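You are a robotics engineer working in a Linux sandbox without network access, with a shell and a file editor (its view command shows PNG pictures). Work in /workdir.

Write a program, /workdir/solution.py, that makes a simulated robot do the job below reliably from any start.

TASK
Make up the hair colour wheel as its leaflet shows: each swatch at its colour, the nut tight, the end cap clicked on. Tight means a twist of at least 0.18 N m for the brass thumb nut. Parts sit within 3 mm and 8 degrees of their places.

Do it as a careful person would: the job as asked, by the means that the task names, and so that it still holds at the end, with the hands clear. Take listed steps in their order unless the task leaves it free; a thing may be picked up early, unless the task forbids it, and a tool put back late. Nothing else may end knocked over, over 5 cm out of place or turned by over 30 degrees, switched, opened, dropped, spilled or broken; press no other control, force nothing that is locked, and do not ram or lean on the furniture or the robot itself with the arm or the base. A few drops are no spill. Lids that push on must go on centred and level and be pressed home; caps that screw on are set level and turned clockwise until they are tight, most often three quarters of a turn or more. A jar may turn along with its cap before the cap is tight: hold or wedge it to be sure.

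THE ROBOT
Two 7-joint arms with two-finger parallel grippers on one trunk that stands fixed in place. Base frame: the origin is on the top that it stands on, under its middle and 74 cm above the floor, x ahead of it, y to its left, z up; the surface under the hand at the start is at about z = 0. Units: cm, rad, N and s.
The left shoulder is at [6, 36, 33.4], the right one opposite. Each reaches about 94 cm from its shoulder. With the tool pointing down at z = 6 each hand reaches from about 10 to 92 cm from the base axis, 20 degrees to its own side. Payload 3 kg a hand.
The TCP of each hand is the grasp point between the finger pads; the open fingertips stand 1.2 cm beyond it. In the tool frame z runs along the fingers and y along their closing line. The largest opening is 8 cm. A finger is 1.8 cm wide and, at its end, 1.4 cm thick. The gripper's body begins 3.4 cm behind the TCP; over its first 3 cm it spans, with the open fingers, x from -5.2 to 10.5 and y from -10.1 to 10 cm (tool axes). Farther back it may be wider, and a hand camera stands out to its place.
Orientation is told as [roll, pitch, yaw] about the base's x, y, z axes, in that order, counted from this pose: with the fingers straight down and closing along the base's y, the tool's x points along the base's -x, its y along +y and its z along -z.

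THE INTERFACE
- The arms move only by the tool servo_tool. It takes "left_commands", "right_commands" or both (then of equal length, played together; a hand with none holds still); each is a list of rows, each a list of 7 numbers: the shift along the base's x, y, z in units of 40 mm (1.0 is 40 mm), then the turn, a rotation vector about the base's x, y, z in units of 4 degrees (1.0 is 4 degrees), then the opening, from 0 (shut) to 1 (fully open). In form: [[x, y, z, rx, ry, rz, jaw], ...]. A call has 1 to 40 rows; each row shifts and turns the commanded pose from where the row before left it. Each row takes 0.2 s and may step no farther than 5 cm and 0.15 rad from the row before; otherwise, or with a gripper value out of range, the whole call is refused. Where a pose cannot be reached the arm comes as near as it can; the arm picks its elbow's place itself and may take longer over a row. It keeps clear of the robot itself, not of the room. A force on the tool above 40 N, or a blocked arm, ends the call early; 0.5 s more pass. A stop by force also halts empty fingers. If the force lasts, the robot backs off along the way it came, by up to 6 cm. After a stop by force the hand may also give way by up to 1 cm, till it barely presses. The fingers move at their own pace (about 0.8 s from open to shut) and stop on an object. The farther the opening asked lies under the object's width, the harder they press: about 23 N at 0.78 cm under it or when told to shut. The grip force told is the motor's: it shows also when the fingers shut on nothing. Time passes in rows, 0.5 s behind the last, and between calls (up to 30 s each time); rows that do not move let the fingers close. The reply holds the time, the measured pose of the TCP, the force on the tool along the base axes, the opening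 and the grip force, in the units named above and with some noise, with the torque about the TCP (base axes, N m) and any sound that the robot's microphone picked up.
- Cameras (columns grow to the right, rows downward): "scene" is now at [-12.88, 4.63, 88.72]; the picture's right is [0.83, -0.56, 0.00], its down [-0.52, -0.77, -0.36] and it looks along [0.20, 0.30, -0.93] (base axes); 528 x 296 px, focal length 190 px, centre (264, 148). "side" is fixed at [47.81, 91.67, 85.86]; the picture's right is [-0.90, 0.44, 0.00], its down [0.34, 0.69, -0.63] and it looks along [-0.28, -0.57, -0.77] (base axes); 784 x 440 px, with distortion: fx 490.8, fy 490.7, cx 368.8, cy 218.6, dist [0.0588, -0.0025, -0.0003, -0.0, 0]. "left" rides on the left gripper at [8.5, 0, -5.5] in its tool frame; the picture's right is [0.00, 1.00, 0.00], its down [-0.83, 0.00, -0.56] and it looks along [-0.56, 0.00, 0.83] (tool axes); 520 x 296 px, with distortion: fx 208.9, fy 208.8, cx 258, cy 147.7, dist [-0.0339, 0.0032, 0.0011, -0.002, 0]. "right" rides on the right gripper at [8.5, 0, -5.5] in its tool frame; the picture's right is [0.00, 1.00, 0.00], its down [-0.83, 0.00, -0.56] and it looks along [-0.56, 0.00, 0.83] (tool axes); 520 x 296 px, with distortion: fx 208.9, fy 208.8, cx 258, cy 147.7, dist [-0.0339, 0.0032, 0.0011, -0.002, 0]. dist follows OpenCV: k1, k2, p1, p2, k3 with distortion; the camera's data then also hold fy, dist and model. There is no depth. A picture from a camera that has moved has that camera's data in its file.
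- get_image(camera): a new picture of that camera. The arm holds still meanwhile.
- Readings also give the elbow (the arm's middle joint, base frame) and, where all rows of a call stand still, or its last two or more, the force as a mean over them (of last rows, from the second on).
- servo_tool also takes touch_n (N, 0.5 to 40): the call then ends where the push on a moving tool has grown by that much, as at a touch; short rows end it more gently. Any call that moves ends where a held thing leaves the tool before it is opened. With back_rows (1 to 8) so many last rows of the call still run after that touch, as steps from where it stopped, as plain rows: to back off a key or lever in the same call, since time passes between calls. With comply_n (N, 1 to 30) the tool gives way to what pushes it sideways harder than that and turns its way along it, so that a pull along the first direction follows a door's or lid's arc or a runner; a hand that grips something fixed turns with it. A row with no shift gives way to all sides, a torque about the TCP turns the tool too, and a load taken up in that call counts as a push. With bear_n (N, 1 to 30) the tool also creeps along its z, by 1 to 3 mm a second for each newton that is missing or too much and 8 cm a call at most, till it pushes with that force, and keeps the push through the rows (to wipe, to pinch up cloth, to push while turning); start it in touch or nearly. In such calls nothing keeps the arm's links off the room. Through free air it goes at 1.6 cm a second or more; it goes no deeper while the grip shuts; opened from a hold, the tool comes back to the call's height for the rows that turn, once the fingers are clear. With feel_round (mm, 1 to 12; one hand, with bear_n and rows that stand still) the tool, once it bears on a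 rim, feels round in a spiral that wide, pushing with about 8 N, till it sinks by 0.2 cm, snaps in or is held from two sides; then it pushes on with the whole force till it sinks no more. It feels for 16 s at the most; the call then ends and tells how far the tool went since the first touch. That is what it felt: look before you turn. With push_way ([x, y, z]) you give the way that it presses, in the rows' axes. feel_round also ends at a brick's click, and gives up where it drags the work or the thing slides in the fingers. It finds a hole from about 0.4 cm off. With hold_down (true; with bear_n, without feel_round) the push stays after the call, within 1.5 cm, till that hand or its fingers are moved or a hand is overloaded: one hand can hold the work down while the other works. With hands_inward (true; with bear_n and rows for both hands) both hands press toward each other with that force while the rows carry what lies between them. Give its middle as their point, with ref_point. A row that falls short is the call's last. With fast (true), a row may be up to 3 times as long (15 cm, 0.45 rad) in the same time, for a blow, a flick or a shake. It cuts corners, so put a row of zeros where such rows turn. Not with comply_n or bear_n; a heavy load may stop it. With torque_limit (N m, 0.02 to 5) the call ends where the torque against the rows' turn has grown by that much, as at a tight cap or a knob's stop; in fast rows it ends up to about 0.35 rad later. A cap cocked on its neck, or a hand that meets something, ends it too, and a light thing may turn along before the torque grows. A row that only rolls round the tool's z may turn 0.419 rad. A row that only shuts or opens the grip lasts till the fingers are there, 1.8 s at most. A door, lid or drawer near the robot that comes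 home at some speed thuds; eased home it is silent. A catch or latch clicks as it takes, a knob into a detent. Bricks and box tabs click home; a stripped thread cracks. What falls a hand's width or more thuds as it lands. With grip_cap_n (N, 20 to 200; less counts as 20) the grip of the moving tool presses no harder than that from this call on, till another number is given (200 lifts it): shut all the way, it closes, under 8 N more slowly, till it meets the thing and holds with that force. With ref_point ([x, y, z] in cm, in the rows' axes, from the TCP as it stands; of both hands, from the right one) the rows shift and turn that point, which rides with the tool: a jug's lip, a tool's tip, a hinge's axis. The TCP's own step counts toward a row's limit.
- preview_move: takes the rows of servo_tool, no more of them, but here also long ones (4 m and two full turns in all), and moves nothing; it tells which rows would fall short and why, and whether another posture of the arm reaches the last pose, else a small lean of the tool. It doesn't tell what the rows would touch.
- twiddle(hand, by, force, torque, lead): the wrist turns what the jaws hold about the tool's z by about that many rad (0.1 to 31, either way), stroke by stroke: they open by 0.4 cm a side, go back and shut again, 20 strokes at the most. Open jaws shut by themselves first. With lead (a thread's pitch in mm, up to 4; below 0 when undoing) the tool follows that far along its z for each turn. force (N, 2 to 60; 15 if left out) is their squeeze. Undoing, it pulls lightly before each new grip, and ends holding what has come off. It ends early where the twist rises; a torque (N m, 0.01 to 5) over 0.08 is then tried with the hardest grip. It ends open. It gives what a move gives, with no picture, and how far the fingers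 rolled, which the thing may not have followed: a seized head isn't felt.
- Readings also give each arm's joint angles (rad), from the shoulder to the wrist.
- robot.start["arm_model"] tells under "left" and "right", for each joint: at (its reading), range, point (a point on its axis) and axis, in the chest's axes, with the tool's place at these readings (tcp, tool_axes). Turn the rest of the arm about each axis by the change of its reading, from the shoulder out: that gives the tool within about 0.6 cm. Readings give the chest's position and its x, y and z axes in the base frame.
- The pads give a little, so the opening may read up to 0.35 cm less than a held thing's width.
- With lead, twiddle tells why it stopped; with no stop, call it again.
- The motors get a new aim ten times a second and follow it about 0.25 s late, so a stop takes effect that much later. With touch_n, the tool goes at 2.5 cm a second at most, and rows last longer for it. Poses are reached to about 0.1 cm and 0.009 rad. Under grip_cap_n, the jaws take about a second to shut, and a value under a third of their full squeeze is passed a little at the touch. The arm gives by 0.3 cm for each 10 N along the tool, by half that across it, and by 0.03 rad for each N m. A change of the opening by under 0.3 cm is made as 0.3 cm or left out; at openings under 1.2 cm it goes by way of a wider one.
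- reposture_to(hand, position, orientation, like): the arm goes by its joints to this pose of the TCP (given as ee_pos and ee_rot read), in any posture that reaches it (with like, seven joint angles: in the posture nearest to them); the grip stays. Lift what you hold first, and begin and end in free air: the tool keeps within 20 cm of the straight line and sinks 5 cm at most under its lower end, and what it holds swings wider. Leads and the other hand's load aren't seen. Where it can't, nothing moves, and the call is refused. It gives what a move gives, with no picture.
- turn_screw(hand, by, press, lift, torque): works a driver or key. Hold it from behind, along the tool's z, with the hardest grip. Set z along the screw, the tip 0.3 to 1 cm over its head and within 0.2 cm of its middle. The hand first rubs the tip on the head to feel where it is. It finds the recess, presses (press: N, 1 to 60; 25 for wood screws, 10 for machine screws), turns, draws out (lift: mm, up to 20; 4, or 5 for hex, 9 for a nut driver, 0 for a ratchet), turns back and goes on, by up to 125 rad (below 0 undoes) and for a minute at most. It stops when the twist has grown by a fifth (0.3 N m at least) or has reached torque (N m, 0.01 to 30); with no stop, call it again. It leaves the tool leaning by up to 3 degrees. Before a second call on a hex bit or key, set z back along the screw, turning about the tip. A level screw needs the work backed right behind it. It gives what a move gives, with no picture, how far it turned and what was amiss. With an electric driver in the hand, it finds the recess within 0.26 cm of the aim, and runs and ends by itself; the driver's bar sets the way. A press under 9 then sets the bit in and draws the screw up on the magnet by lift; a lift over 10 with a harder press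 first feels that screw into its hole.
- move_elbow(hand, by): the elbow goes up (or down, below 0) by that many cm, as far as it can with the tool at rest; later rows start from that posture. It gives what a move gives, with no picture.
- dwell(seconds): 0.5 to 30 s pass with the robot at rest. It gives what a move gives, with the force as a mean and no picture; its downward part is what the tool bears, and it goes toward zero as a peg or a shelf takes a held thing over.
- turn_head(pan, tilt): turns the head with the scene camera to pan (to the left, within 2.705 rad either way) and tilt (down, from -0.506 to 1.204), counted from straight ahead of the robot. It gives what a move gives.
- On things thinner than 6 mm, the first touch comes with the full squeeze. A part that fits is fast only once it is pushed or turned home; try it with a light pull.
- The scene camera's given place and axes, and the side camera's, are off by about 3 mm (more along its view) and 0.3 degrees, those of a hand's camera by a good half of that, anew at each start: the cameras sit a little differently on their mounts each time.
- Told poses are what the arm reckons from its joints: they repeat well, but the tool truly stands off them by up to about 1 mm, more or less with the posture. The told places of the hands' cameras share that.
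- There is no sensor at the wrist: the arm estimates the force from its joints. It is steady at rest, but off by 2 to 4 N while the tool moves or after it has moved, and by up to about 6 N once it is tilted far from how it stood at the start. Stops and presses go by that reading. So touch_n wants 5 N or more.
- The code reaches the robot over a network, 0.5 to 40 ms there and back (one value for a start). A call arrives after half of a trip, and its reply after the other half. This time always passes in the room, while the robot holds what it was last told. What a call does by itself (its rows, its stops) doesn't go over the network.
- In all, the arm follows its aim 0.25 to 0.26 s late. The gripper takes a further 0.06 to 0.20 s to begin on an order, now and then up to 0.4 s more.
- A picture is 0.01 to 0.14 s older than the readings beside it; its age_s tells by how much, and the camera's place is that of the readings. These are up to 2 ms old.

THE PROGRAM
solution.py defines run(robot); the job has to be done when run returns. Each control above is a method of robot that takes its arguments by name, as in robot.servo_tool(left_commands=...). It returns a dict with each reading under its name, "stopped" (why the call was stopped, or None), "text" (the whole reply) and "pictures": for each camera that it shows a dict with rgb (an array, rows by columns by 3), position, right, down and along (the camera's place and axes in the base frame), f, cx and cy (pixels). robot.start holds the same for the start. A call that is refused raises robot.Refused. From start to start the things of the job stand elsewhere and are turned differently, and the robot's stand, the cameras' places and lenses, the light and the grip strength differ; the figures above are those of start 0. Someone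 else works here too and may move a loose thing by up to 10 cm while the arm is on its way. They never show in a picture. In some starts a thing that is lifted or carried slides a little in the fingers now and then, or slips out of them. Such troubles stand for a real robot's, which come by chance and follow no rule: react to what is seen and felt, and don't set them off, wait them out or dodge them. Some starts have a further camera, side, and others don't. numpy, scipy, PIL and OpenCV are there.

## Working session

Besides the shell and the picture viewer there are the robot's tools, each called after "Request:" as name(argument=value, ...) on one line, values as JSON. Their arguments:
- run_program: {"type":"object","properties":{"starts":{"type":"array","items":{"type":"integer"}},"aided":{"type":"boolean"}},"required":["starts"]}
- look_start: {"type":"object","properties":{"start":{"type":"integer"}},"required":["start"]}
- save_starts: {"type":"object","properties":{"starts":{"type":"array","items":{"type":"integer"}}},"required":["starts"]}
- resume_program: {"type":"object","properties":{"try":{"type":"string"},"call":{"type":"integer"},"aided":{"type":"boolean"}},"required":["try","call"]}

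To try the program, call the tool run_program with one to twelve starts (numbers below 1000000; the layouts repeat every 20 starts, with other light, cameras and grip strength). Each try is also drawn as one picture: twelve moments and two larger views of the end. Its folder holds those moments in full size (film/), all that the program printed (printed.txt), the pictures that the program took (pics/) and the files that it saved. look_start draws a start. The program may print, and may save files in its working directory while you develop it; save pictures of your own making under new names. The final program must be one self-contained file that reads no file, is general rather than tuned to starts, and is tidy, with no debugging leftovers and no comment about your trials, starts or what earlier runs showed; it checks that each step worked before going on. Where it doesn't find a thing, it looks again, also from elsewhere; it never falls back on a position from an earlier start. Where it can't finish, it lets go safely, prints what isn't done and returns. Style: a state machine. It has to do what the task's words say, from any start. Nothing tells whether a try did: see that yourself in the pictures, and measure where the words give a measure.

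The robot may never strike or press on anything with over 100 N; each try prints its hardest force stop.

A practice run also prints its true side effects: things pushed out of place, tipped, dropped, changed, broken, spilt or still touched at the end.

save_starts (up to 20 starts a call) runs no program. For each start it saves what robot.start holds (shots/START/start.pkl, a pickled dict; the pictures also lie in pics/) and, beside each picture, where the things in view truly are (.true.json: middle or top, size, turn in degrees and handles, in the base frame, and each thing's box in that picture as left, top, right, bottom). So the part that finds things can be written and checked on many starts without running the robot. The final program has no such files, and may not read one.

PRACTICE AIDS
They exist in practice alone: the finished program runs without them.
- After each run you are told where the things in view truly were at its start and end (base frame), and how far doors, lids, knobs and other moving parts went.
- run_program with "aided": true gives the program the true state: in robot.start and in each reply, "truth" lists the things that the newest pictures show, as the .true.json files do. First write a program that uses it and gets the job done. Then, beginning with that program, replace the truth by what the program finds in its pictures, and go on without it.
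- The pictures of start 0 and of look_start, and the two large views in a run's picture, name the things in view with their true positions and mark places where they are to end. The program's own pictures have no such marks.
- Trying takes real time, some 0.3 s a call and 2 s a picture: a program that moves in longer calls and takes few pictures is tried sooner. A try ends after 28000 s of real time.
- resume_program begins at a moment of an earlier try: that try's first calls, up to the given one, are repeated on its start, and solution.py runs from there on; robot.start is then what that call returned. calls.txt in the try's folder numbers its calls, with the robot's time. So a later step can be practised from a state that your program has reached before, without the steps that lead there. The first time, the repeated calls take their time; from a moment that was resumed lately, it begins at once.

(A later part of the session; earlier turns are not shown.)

```bash
cd /workdir; ls; ls src dev; cat src/00_head.py src/10_motion.py
```

```text
dev
pics
runs
shots
solution.py
src
start0
dev:
D.pkl
a.png
b.png
base.py
cam.py
col.py
exp1.py
fitcol.py
kin.py
layouts.png
layouts.py
log.py
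m_left0.png
m_left1.png
m_right0.png
m_right1.png
m_scene0.png
m_scene1.png
m_side0.png
m_side1.png
mk.sh
mont.py
phys.py
plan_t.py
show.sh
sol.py
t.py
t2.py
tile.py
tools.py

src:
00_head.py
10_motion.py
20_kit.py
30_plan.py
"""Makes up the hair colour wheel as its leaflet shows."""

from typing import NamedTuple

import cv2
import numpy as np
from scipy import ndimage
from scipy.spatial.distance import cdist
from scipy.spatial.transform import Rotation

# --------------------------------------------------------------------------------------
# Arm geometry
# --------------------------------------------------------------------------------------

HANDS = ("left", "right")
UP = np.array([0.0, 0.0, 1.0])
TOOL_DOWN = np.diag([-1.0, 1.0, -1.0])
MIRROR = np.array([1.0, -1.0, 1.0])         # the left arm moves as the right one's mirror image
SHOULDER = np.array([6.0, -36.0, 33.4])
ELBOW_OFFSET, UPPER_ARM, FOREARM, WRIST_OFFSET, WRIST_TO_TCP = 8.25, 31.6, 38.4, 8.8, 20.7
JOINT_LOW = np.array([-2.862, -1.727, -2.862, 0.105, -2.862, -0.575, -3.647])
JOINT_HIGH = np.array([2.862, 1.727, 2.862, 3.036, 2.862, 3.124, 2.076])
PARKED = np.array([-1.7, 0.0, 0.0, 1.9, 0.0, 1.24, -0.1])


def other(hand):
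    return HANDS[1 - HANDS.index(hand)]


def wrap(angle):
    return (angle + np.pi) % (2 * np.pi) - np.pi


def heading(yaw):
    return np.array([np.cos(yaw), np.sin(yaw), 0.0])


def plane_turn(angle, i, j):
    """Rotation matrices that turn axis i toward axis j."""
    angle = np.asarray(angle, float)
    out = np.zeros(angle.shape + (3, 3))
    out[..., 3 - i - j, 3 - i - j] = 1
    out[..., i, i] = out[..., j, j] = np.cos(angle)
    out[..., j, i] = np.sin(angle)
    out[..., i, j] = -np.sin(angle)
    return out


def rot_y(angle):
    return plane_turn(angle, 2, 0)


def rot_z(angle):
    return plane_turn(angle, 0, 1)


def tool_axes(yaw, lean=0.0):
    """Fingers down, camera looking toward yaw; a positive lean lifts the camera over the TCP."""
    return rot_z(yaw) @ rot_y(lean) @ TOOL_DOWN


def link_frames(hand, q):
    """Origins (n, 7, 3) and axes (n, 7, 3, 3) of the links; the last link's frame is the tool's."""
    q = np.atleast_2d(q)
    axes, turned = [], np.eye(3)
    for joint in range(7):
        turned = turned @ (rot_y if joint % 2 else rot_z)(q[:, joint])
        axes.append(turned)
    shoulder = np.broadcast_to(SHOULDER, (len(q), 3))
    elbow = shoulder + axes[2] @ np.array([ELBOW_OFFSET, 0, UPPER_ARM])
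    wrist = elbow + axes[3] @ np.array([-ELBOW_OFFSET, 0, FOREARM])
    tcp = wrist + axes[5] @ np.array([-WRIST_OFFSET, 0, WRIST_TO_TCP])
    origins = np.stack([shoulder, shoulder, elbow, elbow, wrist, wrist, tcp], 1)
    axes = np.stack(axes, 1)
    if hand == "left":
        return origins * MIRROR, axes * np.outer(MIRROR, MIRROR)
    return origins, axes


def tool_pose(hand, q):
    origins, axes = link_frames(hand, q)
    return origins[0, -1], axes[0, -1]


def postures(hand, place, axes, count=130):
    """All joint angles that put the tool at a pose, sampled over the last joint."""
    if hand == "left":
        place, axes = place * MIRROR, axes * np.outer(MIRROR, MIRROR)
    q7 = np.linspace(JOINT_LOW[6], JOINT_HIGH[6], count)
    axes6 = axes @ rot_z(-q7)
    reach = place - WRIST_TO_TCP * axes[:, 2] + WRIST_OFFSET * axes6[:, :, 0] - SHOULDER
    upper, fore = np.hypot(ELBOW_OFFSET, UPPER_ARM), np.hypot(ELBOW_OFFSET, FOREARM)
    bend = ((reach ** 2).sum(1) - upper ** 2 - fore ** 2) / (2 * upper * fore)
    q4 = (np.arccos(np.clip(bend, -1, 1))
          + np.arctan2(ELBOW_OFFSET, UPPER_ARM) + np.arctan2(ELBOW_OFFSET, FOREARM))
    reach4 = rot_y(-q4) @ np.array([ELBOW_OFFSET, 0, UPPER_ARM]) + [-ELBOW_OFFSET, 0, FOREARM]
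    reach6 = np.einsum("nij,ni->nj", axes6, reach)
    swing = reach4[:, 2] / np.hypot(reach6[:, 0], reach6[:, 2])
    valid = (abs(bend) < 1) & (abs(swing) < 1)
    found = []
    for wrist_sign in (1, -1):
        q6 = np.arctan2(-reach6[:, 0], reach6[:, 2]) + wrist_sign * np.arccos(np.clip(swing, -1, 1))
        q6 = wrap(q6 - 1.5) + 1.5
        reach5 = np.einsum("nij,nj->ni", rot_y(q6), reach6)
        q5 = wrap(-np.arctan2(reach5[:, 1], reach5[:, 0]) + np.arctan2(reach4[:, 1], reach4[:, 0]))
        axes3 = axes6 @ rot_y(-q6) @ rot_z(-q5) @ rot_y(-q4)
        for sign in (1, -1):
            q1 = np.arctan2(sign * axes3[:, 1, 2], sign * axes3[:, 0, 2])
            q2 = sign * np.arccos(np.clip(axes3[:, 2, 2], -1, 1))
            q3 = np.arctan2(sign * axes3[:, 2, 1], -sign * axes3[:, 2, 0])
            found.append(np.stack([q1, q2, q3, q4, q5, q6, q7], 1)[valid])
    q = np.vstack(found)
    return q[((q > JOINT_LOW) & (q < JOINT_HIGH)).all(1)]


def follow(hand, q, place, axes):
    """Carries postures to a nearby pose with the least joint motion; also tells which arrive."""
    q = np.array(q, float)
    for step in range(9):
        origins, links = link_frames(hand, q)
        shift = (place - origins[:, -1]) / 30
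        turn = Rotation.from_matrix(axes @ links[:, -1].transpose(0, 2, 1)).as_rotvec()
        miss = np.hstack([shift, turn])
        size = np.linalg.norm(miss, axis=1, keepdims=True)
        if size.max() < 1e-3 or step == 8:
            break
        hinges = np.stack([links[:, j, :, 2 - j % 2] for j in range(7)], 1)
        if hand == "left":
            hinges = hinges * np.array([-1, 1, -1, 1, -1, 1, -1])[:, None]
        jacobian = np.concatenate([np.cross(hinges, origins[:, -1:] - origins) / 30, hinges], 2)
        normal = jacobian.transpose(0, 2, 1) @ jacobian + 1e-4 * np.eye(6)
        miss *= np.minimum(1, 0.15 / (size + 1e-9))
        q += (jacobian @ np.linalg.solve(normal, miss[..., None]))[..., 0]
    return q, size[:, 0] < 3e-3


# --------------------------------------------------------------------------------------
# Keeping clear: the robot as spheres (link, x, y, z, radius), the room as simple solids
# --------------------------------------------------------------------------------------

def beads(link, start, end, radius, count=2):
    return [(link, *point, radius) for point in np.linspace(start, end, count)]


BODY = np.array(
    beads(0, (0, 0, -17), (0, -2, -8), 6.3) + beads(0, (0, -1, 0), (0, -7.5, 0), 6.0)
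    + beads(1, (0, 3, 0), (0, 7.5, 0), 6.0) + beads(1, (0, 3, 7), (0, 0, 17), 5.9, 3)
    + beads(2, (-8.2, 0, -11), (-7, 1, -6), 5.6) + beads(2, (0, 2, 0), (0, 6, 0), 5.5)
    + beads(3, (0, -2, 0), (0, -6, 0), 5.8) + beads(3, (-7, -1, 6), (-8.2, 0, 11), 5.6)
    + beads(4, (0, 0, -22), (0, 3, -18), 5.5) + beads(4, (0, 6, -13), (0, 8, -6), 3.9)
    + beads(4, (0, 4.5, 0), (0, 8, 0), 4.8) + beads(5, (0, 0, 0), (-4, 0, 0), 5.4)
    + beads(5, (-8.8, 0, -3.5), (-8.8, 0, 1), 4.6) + beads(6, (0, 0, -15.5), (0, 0, -12.5), 4.8)
    + beads(6, (0, -6.5, -12.5), (0, 6.5, -12.5), 2.2) + beads(6, (0, -7.8, -9), (0, 7.8, -9), 2.6, 5)
    + beads(6, (0, -8, -5.6), (0, 8, -5.6), 2.2, 6) + beads(6, (-4.1, 0, -5.7), (-4.1, 0, -7.5), 1.6)
    + beads(6, (5, 0, -8), (5, 0, -8), 1.2, 1) + beads(6, (9.2, 0, -6.3), (9.2, 0, -6.3), 1.9, 1)
    + beads(6, (0, -3, -2), (0, 3, -2), 1.2) + beads(6, (0, -2, 0), (0, 2, 0), 1.0))
LINK, RADIUS = BODY[:, 0].astype(int), BODY[:, 4]
MOVING, HAND_LINK = LINK >= 2, LINK == 6
HULL = np.array([(x, y, -3.4) for x in (-1.9, 1.9) for y in np.linspace(-10, 10, 11)]
                + [(x, y, z) for x, z in ((-5.2, -4.5), (10.6, -4.7)) for y in (-2, 0, 2)])
FIXED = np.array(
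    [bead for y in (35.3, -35.3) for bead in
     beads(0, (6, y, 0), (6, y, 6), 10.0) + beads(0, (6, y, 12), (6, y, 12), 9.4, 1)
     + beads(0, (-3, y - 1, 3), (-3, y + 1, 3), 9.5)]
    + beads(0, (0, 0, 1), (0, 0, 5), 6.2) + beads(0, (0, 0, 10), (-10, 0, 11), 4.6, 4)
    + beads(0, (-0.5, 0, 14), (-11, 0, 78), 3.6, 14) + beads(0, (-11, 0, 88), (-11, 0, 88), 11, 1))[:, 1:]
NEAR, FAR = np.nonzero((LINK[:, None] <= 1) & (LINK >= 4) | (LINK[:, None] == 2) & (LINK >= 5))
LOAD = np.array([[0, 0, 0.5], [4, 0, 0.5], [-4, 0, 0.5], [0, 4, 0.5], [0, -4, 0.5]])
LEAFLET_WIDTH, LEAFLET_HEIGHT, LEAFLET_LEAN = 42.0, 26.5, np.radians(30)


def body_spheres(hand, q):
    origins, axes = link_frames(hand, q)
    offsets = BODY[:, 1:4] * (MIRROR if hand == "left" else 1)
    centres = origins[:, LINK] + np.einsum("nkij,kj->nki", axes[:, LINK], offsets)
    return centres, origins[:, -1], axes[:, -1]


def sphere_gaps(centres, radii, others, other_radii):
    """For each posture, the least gap between its spheres and some standing spheres."""
    gaps = cdist(centres.reshape(-1, 3), others) - other_radii
    return (gaps.min(1).reshape(centres.shape[:2]) - radii).min(1)


def strain(q, slack):
    """Ranks postures: roomy ones with the shoulder and the wrist at ease come out lowest."""
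    twist = abs(q[:, [0, 1, 2, 4]]) @ [0.1, 0.3, 0.15, 0.4]
    return twist + 0.5 * np.maximum(3.5 - slack, 0) + 2.5 * np.maximum(1.5 - slack, 0)


class Room:
    """What the arms must keep clear of, as far as it is known."""

    def __init__(self):
        self.leaflet = None     # (middle of its front edge, yaw toward its back, half width)
        self.post = None
        self.rng = np.random.default_rng(0)

    def leaflet_gap(self, points):
        if self.leaflet is None:
            return np.maximum(points[..., 2] - LEAFLET_HEIGHT, 40 - points[..., 0])
        foot, yaw, half_width = self.leaflet
        local = (points - foot) @ rot_z(yaw)
        face = np.maximum(local[..., 2] * np.sin(LEAFLET_LEAN) - local[..., 0] * np.cos(LEAFLET_LEAN),
                          local[..., 2] - LEAFLET_HEIGHT)
        side = abs(local[..., 1]) - half_width
        return np.hypot(np.maximum(face, 0), np.maximum(side, 0)) + np.minimum(np.maximum(face, side), 0)

    def slack(self, hand, q, other_q, travelling=False):
        """By how many cm each posture keeps its margins; below zero it does not."""
        q = np.atleast_2d(q)
        centres, tcp, axes = body_spheres(hand, q)
        moving, radii = centres[:, MOVING], RADIUS[MOVING]
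        bottom = centres[..., 2] - RADIUS
        gaps = [
            (np.linalg.norm(centres[:, NEAR] - centres[:, FAR], axis=2)
             - RADIUS[NEAR] - RADIUS[FAR]).min(1) - 2.1,
            sphere_gaps(moving, radii, FIXED[:, :3], FIXED[:, 3]),
            sphere_gaps(moving, radii, body_spheres(other(hand), other_q)[0][0], RADIUS) - 2.2,
            (self.leaflet_gap(moving) - radii).min(1),
            bottom[:, MOVING & ~HAND_LINK].min(1) - 4,
            4 * ((tcp[:, 2:] + axes[:, 2] @ HULL.T).min(1) - 0.3),
            (72 - moving[..., 0] - radii).min(1),
            (moving[..., 0] - radii + 50).min(1),
            25 * np.minimum(q - JOINT_LOW, JOINT_HIGH - q).min(1),
        ]
        if travelling:
            load = tcp[:, None] + np.einsum("nij,kj->nki", axes, LOAD)
            lowest = np.concatenate([load - 1.5 * UP, moving - radii[:, None] * UP], 1)
            gaps += [lowest[..., 2].min(1) - 2.5, self.leaflet_gap(load).min(1) - 1.5,
                     sphere_gaps(load, -1.0, FIXED[:, :3], FIXED[:, 3]),
                     8 * (0.0 - axes[:, 2, 2])]
            if self.post is not None:
                aside = np.linalg.norm(lowest[..., :2] - self.post[:2], axis=2) - 6
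                gaps.append(np.maximum(aside, lowest[..., 2] - 7.5).min(1))
        return np.min(gaps, 0)

    def stances(self, hand, poses, other_q):
        """Postures at the first pose from which the tool can pass through all, with their slack."""
        q = postures(hand, *poses[-1])
        slack = self.slack(hand, q, other_q) if len(q) else np.zeros(0)
        for pose in poses[-2::-1]:
            q, slack = q[slack > 0], slack[slack > 0]
            if not len(q):
                break
            moved, arrived = follow(hand, q, *pose)
            smooth = arrived & (abs(moved - q).max(1) < 0.9)
            q, slack = moved, np.where(smooth, np.minimum(slack, self.slack(hand, moved, other_q)), -1)
        return q[slack > 0], slack[slack > 0]

    def route(self, hand, start, goal, other_q):
        """Joint-space waypoints from start to goal, joined by clear straight moves, or None."""
        ends = np.array([start, goal])
        end_slack = self.slack(hand, ends, other_q, True)

        def clear(a, b):
            steps = np.linspace(a, b, int(abs(b - a).max() / 0.04) + 2)
            away = abs(steps[:, None] - ends).max(2)
            needed = np.minimum(2.0, (end_slack - 0.3 + 2.0 * away).min(1))
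            return all((self.slack(hand, steps[k::4], other_q, True) > needed[k::4]).all()
                       for k in (2, 0, 1, 3) if k < len(steps))

        if clear(start, goal):
            return [goal]
        middle = ends.mean(0)
        for spread in (0.2, 0.4, 0.7):
            vias = middle + self.rng.normal(0, spread, (300, 7))
            vias = vias[self.slack(hand, vias, other_q, True) > 2.5]
            length = np.linalg.norm(vias - start, axis=1) + np.linalg.norm(vias - goal, axis=1)
            tilt = link_frames(hand, vias)[1][:, -1, 2, 2]
            for via in vias[np.argsort(length + 2 * tilt)[:25]]:
                if clear(start, via) and clear(via, goal):
                    return [via, goal]
        return self.grow_route(ends, clear)

    def grow_route(self, ends, clear):
        """Grows a random tree from either end till they meet, then cuts the corners."""
        trees = [[[ends[0]]], [[ends[1]]]]

        def extend(tree, target, stride):
            branch = min(tree, key=lambda path: np.linalg.norm(path[-1] - target))
            step = target - branch[-1]
            node = branch[-1] + step * min(1, stride / (np.linalg.norm(step) + 1e-9))
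            if not clear(branch[-1], node):
                return None
            tree.append(branch + [node])
            return node

        for attempt in range(1200):
            side = attempt % 2
            target = ends[0] + (ends[1] - ends[0]) * self.rng.random() + self.rng.normal(0, 1, 7)
            node = extend(trees[side], target, self.rng.uniform(0.3, 1.2))
            if node is None:
                continue
            if extend(trees[1 - side], node, 99) is not None:
                path, short = trees[0][-1] + trees[1][-1][::-1][1:], [0]
                while short[-1] < len(path) - 1:
                    short.append(next(k for k in range(len(path) - 1, short[-1], -1)
                                      if k == short[-1] + 1 or clear(path[short[-1]], path[k])))
                return [path[k] for k in short[1:]]
            extend(trees[1 - side], node, 0.6)
        return None


# --------------------------------------------------------------------------------------
# Driving the arms
# --------------------------------------------------------------------------------------

class Setback(Exception):
    """A step did not go as meant; the state machine decides what to try next."""


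class Arms:
    """The robot's calls in cm and rotation matrices, with the newest readings."""

    def __init__(self, robot, room):
        self.robot, self.room = robot, room
        self.reading = robot.start
        self.jaw = {hand: self.gap(hand) for hand in HANDS}

    def call(self, control, **arguments):
        try:
            self.reading = getattr(self.robot, control)(**arguments)
        except self.robot.Refused as refusal:
            raise Setback(f"{control} was refused: {refusal}") from None
        return self.reading

    def place(self, hand):
        return np.array(self.reading[f"{hand}_ee_pos"], float)

    def axes(self, hand):
        return Rotation.from_euler("xyz", self.reading[f"{hand}_ee_rot"]).as_matrix() @ TOOL_DOWN

    def joints(self, hand):
        return np.array(self.reading[f"{hand}_joint angles"], float)

    def gap(self, hand):
        return float(self.reading[f"{hand}_finger_gap"])

    def force(self, hand):
        return np.array(self.reading[f"{hand}_force"], float)

    def rows(self, hand, shift, turn=(0, 0, 0), stride=2.0):
        count = int(np.ceil(max(np.linalg.norm(shift) / stride, np.linalg.norm(turn) / 0.12, 1e-6)))
        count = min(count, 40)
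        row = np.concatenate([np.divide(shift, 4 * count), np.degrees(turn) / (4 * count),
                              [np.clip(self.jaw[hand] / 8, 0, 1)]])
        return {f"{hand}_commands": [row.tolist()] * count}

    def rows_to(self, hand, place, axes=None, stride=2.0):
        turn = np.zeros(3) if axes is None else Rotation.from_matrix(axes @ self.axes(hand).T).as_rotvec()
        return self.rows(hand, place - self.place(hand), turn, stride)

    def can_slide(self, hand, place, axes=None):
        reply = self.robot.preview_move(**self.rows_to(hand, place, axes, 1.0))
        return "fall short" not in reply["text"]

    def slide(self, hand, place, axes=None, stride=2.0, **options):
        """Moves the tool along a straight line; tells whether it ran without a stop."""
        return not self.call("servo_tool", **self.rows_to(hand, place, axes, stride), **options)["stopped"]

    def set_jaw(self, hand, width, **options):
        self.jaw[hand] = width
        self.call("servo_tool", **self.rows(hand, np.zeros(3)), **options)

    def travel(self, hand, goal):
        """Takes the arm through free air to a posture."""
        start = self.joints(hand)
        route = self.room.route(hand, start, goal, self.joints(other(hand)))
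        if route is None:
            raise Setback(f"no clear way for the {hand} arm")
        for waypoint in route:
            self.swing(hand, start, waypoint)
            start = waypoint

    def swing(self, hand, start, goal):
        """One straight joint move, in pieces where the tool would stray or the move is refused."""
        path = link_frames(hand, np.linspace(start, goal, 21))[0][:, -1]
        stray = np.linalg.norm(path - np.linspace(path[0], path[-1], 21), axis=1).max()
        place, axes = tool_pose(hand, goal)
        direct = stray < 14 and path[:, 2].min() > path[[0, -1], 2].min() - 3
        if not (direct and self.reposture(hand, place, axes, goal)):
            if abs(goal - start).max() > 0.25:
                self.swing(hand, start, (start + goal) / 2)
                self.swing(hand, (start + goal) / 2, goal)
                return
            self.slide(hand, place, axes)
        if self.reading["stopped"] or np.linalg.norm(self.place(hand) - place) > 1.5:
            raise Setback(f"the {hand} arm was stopped on its way: {self.reading['stopped']}")

    def reposture(self, hand, place, axes, like):
        angles = Rotation.from_matrix(axes @ TOOL_DOWN).as_euler("xyz")
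        try:
            self.call("reposture_to", hand=hand, position=place.tolist(),
                      orientation=angles.tolist(), like=like.tolist())
        except Setback:
            return False
        return True

    def park(self, hand):
        if abs(self.joints(hand) - PARKED).max() > 0.3:
            self.travel(hand, PARKED)

    def go(self, hand, poses):
        """Brings the tool to the first pose, in a posture from which the others can be reached."""
        q, slack = self.room.stances(hand, poses, self.joints(other(hand)))
        if not len(q):
            raise Setback(f"the {hand} arm has no posture for this")
        way = np.linalg.norm(q - self.joints(hand), axis=1)
        self.travel(hand, q[np.argmin(strain(q, slack) + 0.25 * way)])
```

```bash
cd /workdir; cat src/20_kit.py src/30_plan.py; cat dev/log.py dev/mk.sh dev/plan_t.py dev/layouts.py dev/cam.py dev/phys.py
```

```text
# --------------------------------------------------------------------------------------
# The kit (cm)
# --------------------------------------------------------------------------------------

COLOURS = ("black", "brown", "red", "orange", "gold", "white", "grey", "blue", "green", "purple")
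POCKET_STEP = -2 * np.pi / len(COLOURS)     # the pockets follow each other clockwise
WHEEL_RADIUS, PLATE_TOP, POST_TOP, POCKET_RADIUS = 12.8, 1.6, 7.2, 5.4


class Pose(NamedTuple):
    """Where a thing stands: the middle of its foot (a swatch: of its head's) and its heading."""
    place: np.ndarray
    yaw: float = 0.0

    def carry(self, points):
        return self.place + np.asarray(points, float) @ rot_z(self.yaw).T


class Part(NamedTuple):
    name: str
    width: float        # where the fingers take it
    height: float
    radius: float       # of its footprint
    grip_foot: float    # how far the fingertips stay above its foot
    seat: float         # the height of its foot once it is fitted

    @property
    def is_swatch(self):
        return self.name in COLOURS

    def footprint(self, pose):
        """Circles (x, y, radius) that cover it."""
        circles = np.array([(-0.45, 0.9), (0.45, 0.9), (1.8, 0.8), (3.2, 1.1), (4.5, 1.3)]
                           if self.is_swatch else [(0, self.radius)])
        return np.column_stack([pose.carry(circles[:, :1] * [1, 0, 0])[:, :2], circles[:, 1]])

    def home(self, wheel):
        if not self.is_swatch:
            return Pose(wheel.place + self.seat * UP)
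        yaw = wheel.yaw + POCKET_STEP * COLOURS.index(self.name)
        return Pose(wheel.place + POCKET_RADIUS * heading(yaw) + self.seat * UP, yaw)


SLEEVE = Part("sleeve", 2.2, 1.6, 1.1, 0.5, 1.6)
SWATCHES = tuple(Part(colour, 1.5, 1.6, 1.3, 0.6, 1.6) for colour in COLOURS)
DISC = Part("disc", 3.4, 1.6, 5.0, 0.6, 3.2)
NUT = Part("nut", 2.7, 1.4, 1.4, 0.3, 4.8)
CAP = Part("cap", 1.7, 1.7, 0.85, 0.3, 6.3)
PARTS = (SLEEVE, *SWATCHES, DISC, NUT, CAP)     # in the leaflet's order


class Scene:
    """Where the wheel and the parts were last seen."""

    def __init__(self):
        self.wheel = None
        self.loose = {}
        self.fitted = []

    def clutter(self, without):
        """Circles that cover the wheel and the loose parts but one."""
        return np.vstack([[(*self.wheel.place[:2], WHEEL_RADIUS)]] + [
            part.footprint(pose) for part, pose in self.loose.items() if part != without])


# --------------------------------------------------------------------------------------
# Choosing grasps
# --------------------------------------------------------------------------------------

FINGER_REACH, FINGER_WIDTH, FINGER_THICKNESS = 1.2, 1.8, 1.4
HOVER = 7.0
ALL_YAWS = np.radians(np.arange(0, 360, 20))
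# Headings and leans of the tool at which the hand clears the post as it sets a swatch in.
POCKET_HOLDS = np.radians([(180, 0), (180, -10), (180, -18), (0, 0), (0, 10), (0, 20), (0, 30),
                           (0, -10), (0, -18)])


class Grasp(NamedTuple):
    hand: str
    turn: float         # the tool's heading, counted from the held part's
    lean: float = 0.0
    skew: float = 0.0   # by how much the closing fingers turn a swatch
    deep: bool = False  # too low on the part to fit it; good for moving it on the table

    def tool(self, part, pose):
        """The tool's place and axes when the held part stands at a pose."""
        foot = 0.25 if self.deep and part != DISC else part.grip_foot
        height = foot + FINGER_REACH * np.cos(self.lean) + FINGER_WIDTH / 2 * abs(np.sin(self.lean))
        ahead = 0.4 if part.is_swatch and not self.deep else 0.0
        return pose.carry([ahead, 0, height]), tool_axes(pose.yaw + self.turn, self.lean)

    def table_path(self, part, pose, skewed=True):
        """Hover and hold for taking a part off the table or, not skewed, for setting it down."""
        place, axes = self.tool(part, Pose(pose.place, pose.yaw + self.skew * skewed))
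        return [(place - HOVER * axes[:, 2], axes), (place, axes)]

    def wheel_path(self, part, pose):
        """Hover and hold for fitting a part."""
        place, axes = self.tool(part, pose)
        return [(place + max(POST_TOP + 1.2 - part.seat, 4.0) * UP, axes), (place, axes)]

    def opening(self, part):
        return part.width / np.cos(self.skew) + FINGER_WIDTH * abs(np.tan(self.skew)) + 1.0


class Plan(NamedTuple):
    grasp: Grasp
    spin: float = 0.0       # the heading at which a round part goes on the post
    stage: Pose = None      # if given, the part is only moved to this spot, to be taken anew


class Planner:
    """Finds a grasp that fits a part, or else one that brings it to a better spot."""

    def __init__(self, room, scene):
        self.room, self.scene = room, scene
        self.failed = []

    def cost(self, hand, path):
        """How cramped and strained the arm is along a path; infinite if it cannot follow it."""
        if any(hand == bad_hand and np.linalg.norm(path[-1][0] - place) < 1
               and np.linalg.norm(path[-1][1] - axes) < 0.2 for bad_hand, place, axes in self.failed):
            return np.inf
        q, slack = self.room.stances(hand, path, PARKED)
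        return strain(q, slack).min() if len(q) else np.inf

    def finger_room(self, part, pose, grasp):
        """The least gap between the open fingers and the other things on the table."""
        place, axes = grasp.table_path(part, pose)[-1]
        inner = grasp.opening(part) / 2
        corners = np.array([(x, side * y, z) for x in (-FINGER_WIDTH / 2, FINGER_WIDTH / 2)
                            for side in (-1, 1) for y in (inner, inner + FINGER_THICKNESS)
                            for z in (0, FINGER_REACH)])
        clutter = self.scene.clutter(part)
        return (cdist((place + corners @ axes.T)[:, :2], clutter[:, :2]) - clutter[:, 2]).min()

    def pick_cost(self, part, pose, grasp):
        crowding = 0 if pose.place[2] > 1 else max(0.5 - self.finger_room(part, pose, grasp), 0)
        return (self.cost(grasp.hand, grasp.table_path(part, pose)) + 6 * crowding
                + 2 * abs(grasp.lean) + 2 * abs(grasp.skew))

    def fittings(self, part):
        """The ways of holding a part in which it can be fitted: (cost, grasps, spin)."""
        home = part.home(self.scene.wheel)
        found = []
        for hand in HANDS:
            if part.is_swatch:
                for turn, lean in POCKET_HOLDS:
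                    grasp = Grasp(hand, turn, lean)
                    found.append((self.cost(hand, grasp.wheel_path(part, home)), [grasp], 0.0))
            else:
                cost, yaw = min((self.cost(hand, Grasp(hand, yaw).wheel_path(part, home)), yaw)
                                for yaw in ALL_YAWS)
                found.append((cost, [Grasp(hand, turn) for turn in ALL_YAWS], yaw))
        return sorted((entry for entry in found if np.isfinite(entry[0])), key=lambda entry: entry[0])

    def direct(self, part, pose, fittings, busy_hand):
        options = [(cost + self.pick_cost(part, pose, grasp) + 0.7 * (grasp.hand != busy_hand),
                    Plan(grasp, yaw - grasp.turn))
                   for cost, grasps, yaw in fittings for grasp in grasps]
        return min(options, key=lambda option: option[0])

    def fetching_grasps(self, part, pose):
        leans = np.radians([0, 15, 25, 35, -15])
        if part.is_swatch:
            grasps = [Grasp(hand, turn, lean, skew, True) for hand in HANDS for turn in (0, np.pi)
                      for lean in leans for skew in np.radians([0, -20, 20, -40, 40])]
        else:
            grasps = [Grasp(hand, turn, lean, 0.0, True)
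                      for hand in HANDS for turn in ALL_YAWS for lean in leans]
        options = [(self.pick_cost(part, pose, grasp), grasp) for grasp in grasps]
        return sorted(option for option in options if np.isfinite(option[0]))

    def free_spots(self, part, near):
        """Spots on the table with room for a part at any heading and for the fingers round it."""
        wheel = self.scene.wheel.place
        spots = np.array([(x, y, 0.0) for x in np.arange(20, 62, 3.0)
                          for y in wheel[1] + np.arange(-48, 49, 3.0)])
        clutter = self.scene.clutter(part)
        room = (cdist(spots[:, :2], clutter[:, :2]) - clutter[:, 2]).min(1)
        room = np.minimum(room, self.room.leaflet_gap(spots) - 2)
        pedestals = np.linalg.norm(abs(spots[:, :2]) - abs(SHOULDER[:2]), axis=1)
        cost = np.linalg.norm(spots - near, axis=1) + 3 * np.maximum(30 - pedestals, 0)
        usable = room > (6.0 if part.is_swatch or part == DISC else 4.5)
        return spots[usable][np.argsort(cost[usable])]

    def staging(self, part, grasp, fittings, near):
        """A spot at which a held part can be set down and then be taken for fitting."""
        best = (np.inf, None)
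        for tried, spot in enumerate(self.free_spots(part, near)[:90:3]):
            round_cost = None if part.is_swatch else self.direct(part, Pose(spot), fittings, grasp.hand)[0]
            for yaw in ALL_YAWS[::2]:
                pose = Pose(spot, yaw)
                cost = self.cost(grasp.hand, grasp.table_path(part, pose, skewed=False))
                if cost < best[0]:
                    cost += round_cost or self.direct(part, pose, fittings[:3], grasp.hand)[0]
                    best = min(best, (cost, pose), key=lambda option: option[0])
            if best[0] < fittings[0][0] + 3 + 0.5 * tried:
                break
        return best[1]

    def plan(self, part, busy_hand):
        pose = self.scene.loose[part]
        fittings = self.fittings(part)
        if not fittings:
            raise Setback("neither arm reaches its place on the wheel")
        cost, plan = self.direct(part, pose, fittings, busy_hand)
        if cost < fittings[0][0] + 5 and pose.place[2] < 1:
            return plan
        for fetch_cost, grasp in self.fetching_grasps(part, pose)[:3]:
            if cost < fittings[0][0] + fetch_cost + 2.5 and pose.place[2] < 1:
                break
            stage = self.staging(part, grasp, fittings, (pose.place + self.scene.wheel.place) / 2)
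            if stage is not None:
                return Plan(grasp, stage=stage)
        if np.isfinite(cost):
            return plan
        raise Setback("neither arm reaches it")

import pickle, time, builtins
import threading, os, faulthandler
faulthandler.dump_traceback_later(900, exit=True)
_LOG=open('log.txt','w',buffering=1)
def print(*a,**k):
    builtins.print(*a,**k,file=_LOG)
    if a and str(a[0]).startswith(('Done','Not done','!!')): builtins.print(*a,**k)
class Spy:
    """dev only: logs calls and saves pictures"""
    def __init__(s,r): s._r=r; s.start=r.start; s.Refused=r.Refused; s.n=0; s.last=r.start; s.tag=''
    def __getattr__(s,name):
        def f(**kw):
            s.n+=1
            try: r=getattr(s._r,name)(**kw)
            except s.Refused as e: print(f'  #{s.n} {name} REFUSED {e}',{k:np.round(v,2).tolist() for k,v in kw.items() if k in('position','orientation','like')}); raise
            h=kw.get('hand') or ('left' if 'left_commands' in kw else 'right')
            if name=='get_image':
                pickle.dump((r['pictures'][kw['camera']],{k:v for k,v in s.last.items() if k not in('pictures','arm_model')}|{'truth':r.get('truth'),'tag':s.tag,'hand':kw['camera']}),open(f'p{s.n:04d}.pkl','wb')); print(f'  #{s.n} pic {kw["camera"]} {s.tag}')
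            elif name=='preview_move':
                if 'short' in r['text']: print(f'  #{s.n} preview',r['text'])
            else:
                s.last=r
                ex=[l for l in r['text'].split('\n') if not l.startswith(('left_','right_','t:','chest','head','left joints','right joints','stops so far'))]
                o={k:(round(v,2) if isinstance(v,float) else v) for k,v in kw.items() if not k.endswith('commands') and k not in('hand','position','orientation','like')}
                dq=f" dq {np.abs(np.array(r[h+'_joint angles'])-kw['like']).max():.2f}" if 'like' in kw else ''
                print(f"  #{s.n} t{r['t']} {name[:5]} {h[0]} {o or ''} p{r[h+'_ee_pos']} r{r[h+'_ee_rot']} F{r[h+'_force']} T{r[h+'_ft_torque']} g{r[h+'_finger_gap']} q{np.round(r[h+'_joint angles'],1).tolist()}{dq} {' | '.join(ex)}".replace(', ',','))
            return r
        return f
#!/bin/bash
cd /workdir; (cat src/[0-9]*.py; cat dev/log.py; cat) > solution.py; cat src/[0-9]*.py > dev/sol.py
from sol import *
from layouts import truth
import sys,time
def tname(n): return {'sleeve':'spacer sleeve','disc':'clamp disc','nut':'brass thumb nut','cap':'pink end cap'}.get(n,n+' hair swatch')
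def tpose(part,t):
    a=np.radians(t['yaw']+90);p=np.array([*t['centre'][:2],t['foot_top_z'][0]])
    return Pose(p-2.2*heading(a),a) if part.is_swatch else Pose(p)
def world(s):
    T=truth(s);room=Room();sc=Scene();W=T['colour wheel base'];sc.wheel=Pose(np.array([*W['centre'][:2],0]),np.radians(W['yaw']+90));room.post=sc.wheel.place
    L=T.get('wheel leaflet',{'centre':[53,40],'yaw':-90});a=np.radians(L['yaw']+90);room.leaflet=(np.array([*L['centre'][:2],0])-9.65*heading(a),a,21)
    for p in PARTS: sc.loose[p]=tpose(p,T[tname(p.name)])
    return room,sc
if __name__=='__main__':
  for s in map(int,sys.argv[1:]):
    room,sc=world(s);P=Planner(room,sc);h='left';out=[];t0=time.time()
    for p in PARTS:
        for k in range(3):
            try: pl=P.plan(p,h)
            except Setback as e: out.append(f'!!{p.name} {sc.loose[p].place[:2].round()} {e}');break
            g=pl.grasp;h=g.hand;pose=sc.loose[p];fr=P.finger_room(p,pose,g)
            s1=room.stances(h,g.table_path(p,pose),PARKED)[1].max()
            if pl.stage is not None:
                out.append(f'F:{p.name}/{h[0]} L{np.degrees(g.lean):.0f} k{np.degrees(g.skew):.0f} s{s1:.1f} f{fr:.1f}');sc.loose[p]=pl.stage
            else:
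                hm=p.home(sc.wheel);s2=room.stances(h,g.wheel_path(p,hm if p.is_swatch else Pose(hm.place,pl.spin)),PARKED)[1].max()
                if min(s1,s2)<1.5 or fr<.3 or abs(g.lean)>.01: out.append(f'{p.name}/{h[0]} L{np.degrees(g.lean):.0f} s{s1:.1f},{s2:.1f} f{fr:.1f}')
                break
        del sc.loose[p]
    print(s,f'{time.time()-t0:.0f}s',' | '.join(out),flush=True)
import json,glob,pickle,numpy as np,cv2
def truth(s):
    T={}
    for f in glob.glob(f'/workdir/shots/{s}/pics/*.true.json'):
        for t in json.load(open(f))['things']: T[t['name']]=t
    return T
if __name__=='__main__':
  ims=[]
  for s in range(20):
    T=truth(s); d=pickle.load(open(f'shots/{s}/start.pkl','rb'))
    print(s,len(T),'L',d['left_ee_pos'],'R',d['right_ee_pos'],[l for l in d['text'].split('\n') if 'head' in l], d['pictures']['scene']['position'],d['pictures']['scene']['f'],d['pictures']['left']['f'],d['pictures']['left']['rgb'].shape)
    print('   base',T.get('colour wheel base',{}).get('centre'),T.get('colour wheel base',{}).get('yaw'),'leaf',T.get('wheel leaflet',{}).get('centre'),T.get('wheel leaflet',{}).get('yaw'),T.get('wheel leaflet',{}).get('size'))
    im=np.full((260,400,3),255,np.uint8)
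    P=lambda x,y:(int(200-y*2.2),int(200-x*2.2))
    for y in(36,-36): cv2.circle(im,P(6,y),15,(0,0,0),1)
    for n,t in T.items():
        c=t['centre'];a=np.radians(t['yaw']);w,h=t['size'][:2]
        pts=np.array([P(c[0]+np.cos(a)*i*w/2-np.sin(a)*j*h/2,c[1]+np.sin(a)*i*w/2+np.cos(a)*j*h/2) for i,j in((1,1),(1,-1),(-1,-1),(-1,1))])
        col=(0,0,255) if 'swatch' in n else (255,0,0)
        if 'base' in n or 'disc' in n: cv2.circle(im,P(c[0],c[1]),int(w*1.1),col,1)
        else: cv2.polylines(im,[pts],True,col,1)
    cv2.putText(im,f'{s} n={len(T)}',(5,20),0,0.6,(0,0,0))
    cv2.rectangle(im,(0,0),(399,259),(0,0,0))
    ims.append(im)
  cv2.imwrite('dev/layouts.png',np.vstack([np.hstack(ims[i*4:i*4+4]) for i in range(5)]))
import numpy as np,cv2,pickle
def load(f): return pickle.load(open(f,'rb'))
def proj(c,P):
    d=np.asarray(P,float)-c['position'];z=d@c['along'];x=d@c['right']/z;y=d@c['down']/z
    k1,k2,p1,p2,k3=c.get('dist',np.zeros(5));r=x*x+y*y;g=1+r*(k1+r*(k2+r*k3))
    u=(x*g+2*p1*x*y+p2*(r+2*x*x))*c['f']+c['cx'];v=(y*g+p1*(r+2*y*y)+2*p2*x*y)*c.get('fy',c['f'])+c['cy']
    bad=(z<=0)|(r>4)
    return np.stack([np.where(bad,-999,u),np.where(bad,-999,v)],-1)
def ortho(c,o,u,v,ur,vr,res,grid=1,label=True):
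    a=np.arange(ur[0],ur[1],res);b=np.arange(vr[1],vr[0],-res)
    P=np.array(o,float)+a[None,:,None]*np.array(u,float)+b[:,None,None]*np.array(v,float)
    m=proj(c,P).astype(np.float32)
    im=cv2.remap(np.ascontiguousarray(c['rgb'][:,:,::-1]),m[...,0],m[...,1],cv2.INTER_CUBIC)
    if grid:
        for x in np.arange(np.ceil(ur[0]/grid)*grid,ur[1],grid):
            i=int(round((x-ur[0])/res))
            for y in np.arange(np.ceil(vr[0]/grid)*grid,vr[1],grid):
                j=int(round((vr[1]-y)/res)); cv2.drawMarker(im,(i,j),(0,255,0),cv2.MARKER_CROSS,4)
            cv2.putText(im,f'{x:g}',(i-4,len(b)-3),0,.35,(0,255,255))
        for y in np.arange(np.ceil(vr[0]/grid)*grid,vr[1],grid):
            cv2.putText(im,f'{y:g}',(0,int((vr[1]-y)/res)+4),0,.35,(0,255,255))
    return im
def H(*i):
    h=max(x.shape[0] for x in i);return np.hstack([np.pad(x,((0,h-x.shape[0]),(0,0),(0,0))) for x in i])
def V(*i):
    w=max(x.shape[1] for x in i);return np.vstack([np.pad(x,((0,0),(0,w-x.shape[1]),(0,0))) for x in i])
import json
NAMES='black brown red orange gold white grey blue green purple'.split()
def setup(robot):
    robot=Spy(robot);room=Room();A=Arms(robot,room)
    T={t['name']:t for t in robot.start['truth']} if isinstance(robot.start.get('truth'),list) else None
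    return robot,room,A,T
def leaf(room,c,yaw):
    a=np.radians(yaw+90);room.leaflet=(np.array([*c[:2],0])-9.65*heading(a),a,21)
def truth(A,robot,h,name):
    r=robot.get_image(camera=h)
    for t in r['truth']:
        if name in t['name']: print('   TRUE',t['name'],t['centre'],t['yaw'],t['tilt'],t['foot_top_z'])
def settle(A,h,p,R):
    for k in range(3):
        A.slide(h,p,R)
        if np.abs(A.place(h)-p).max()<.025:break
```

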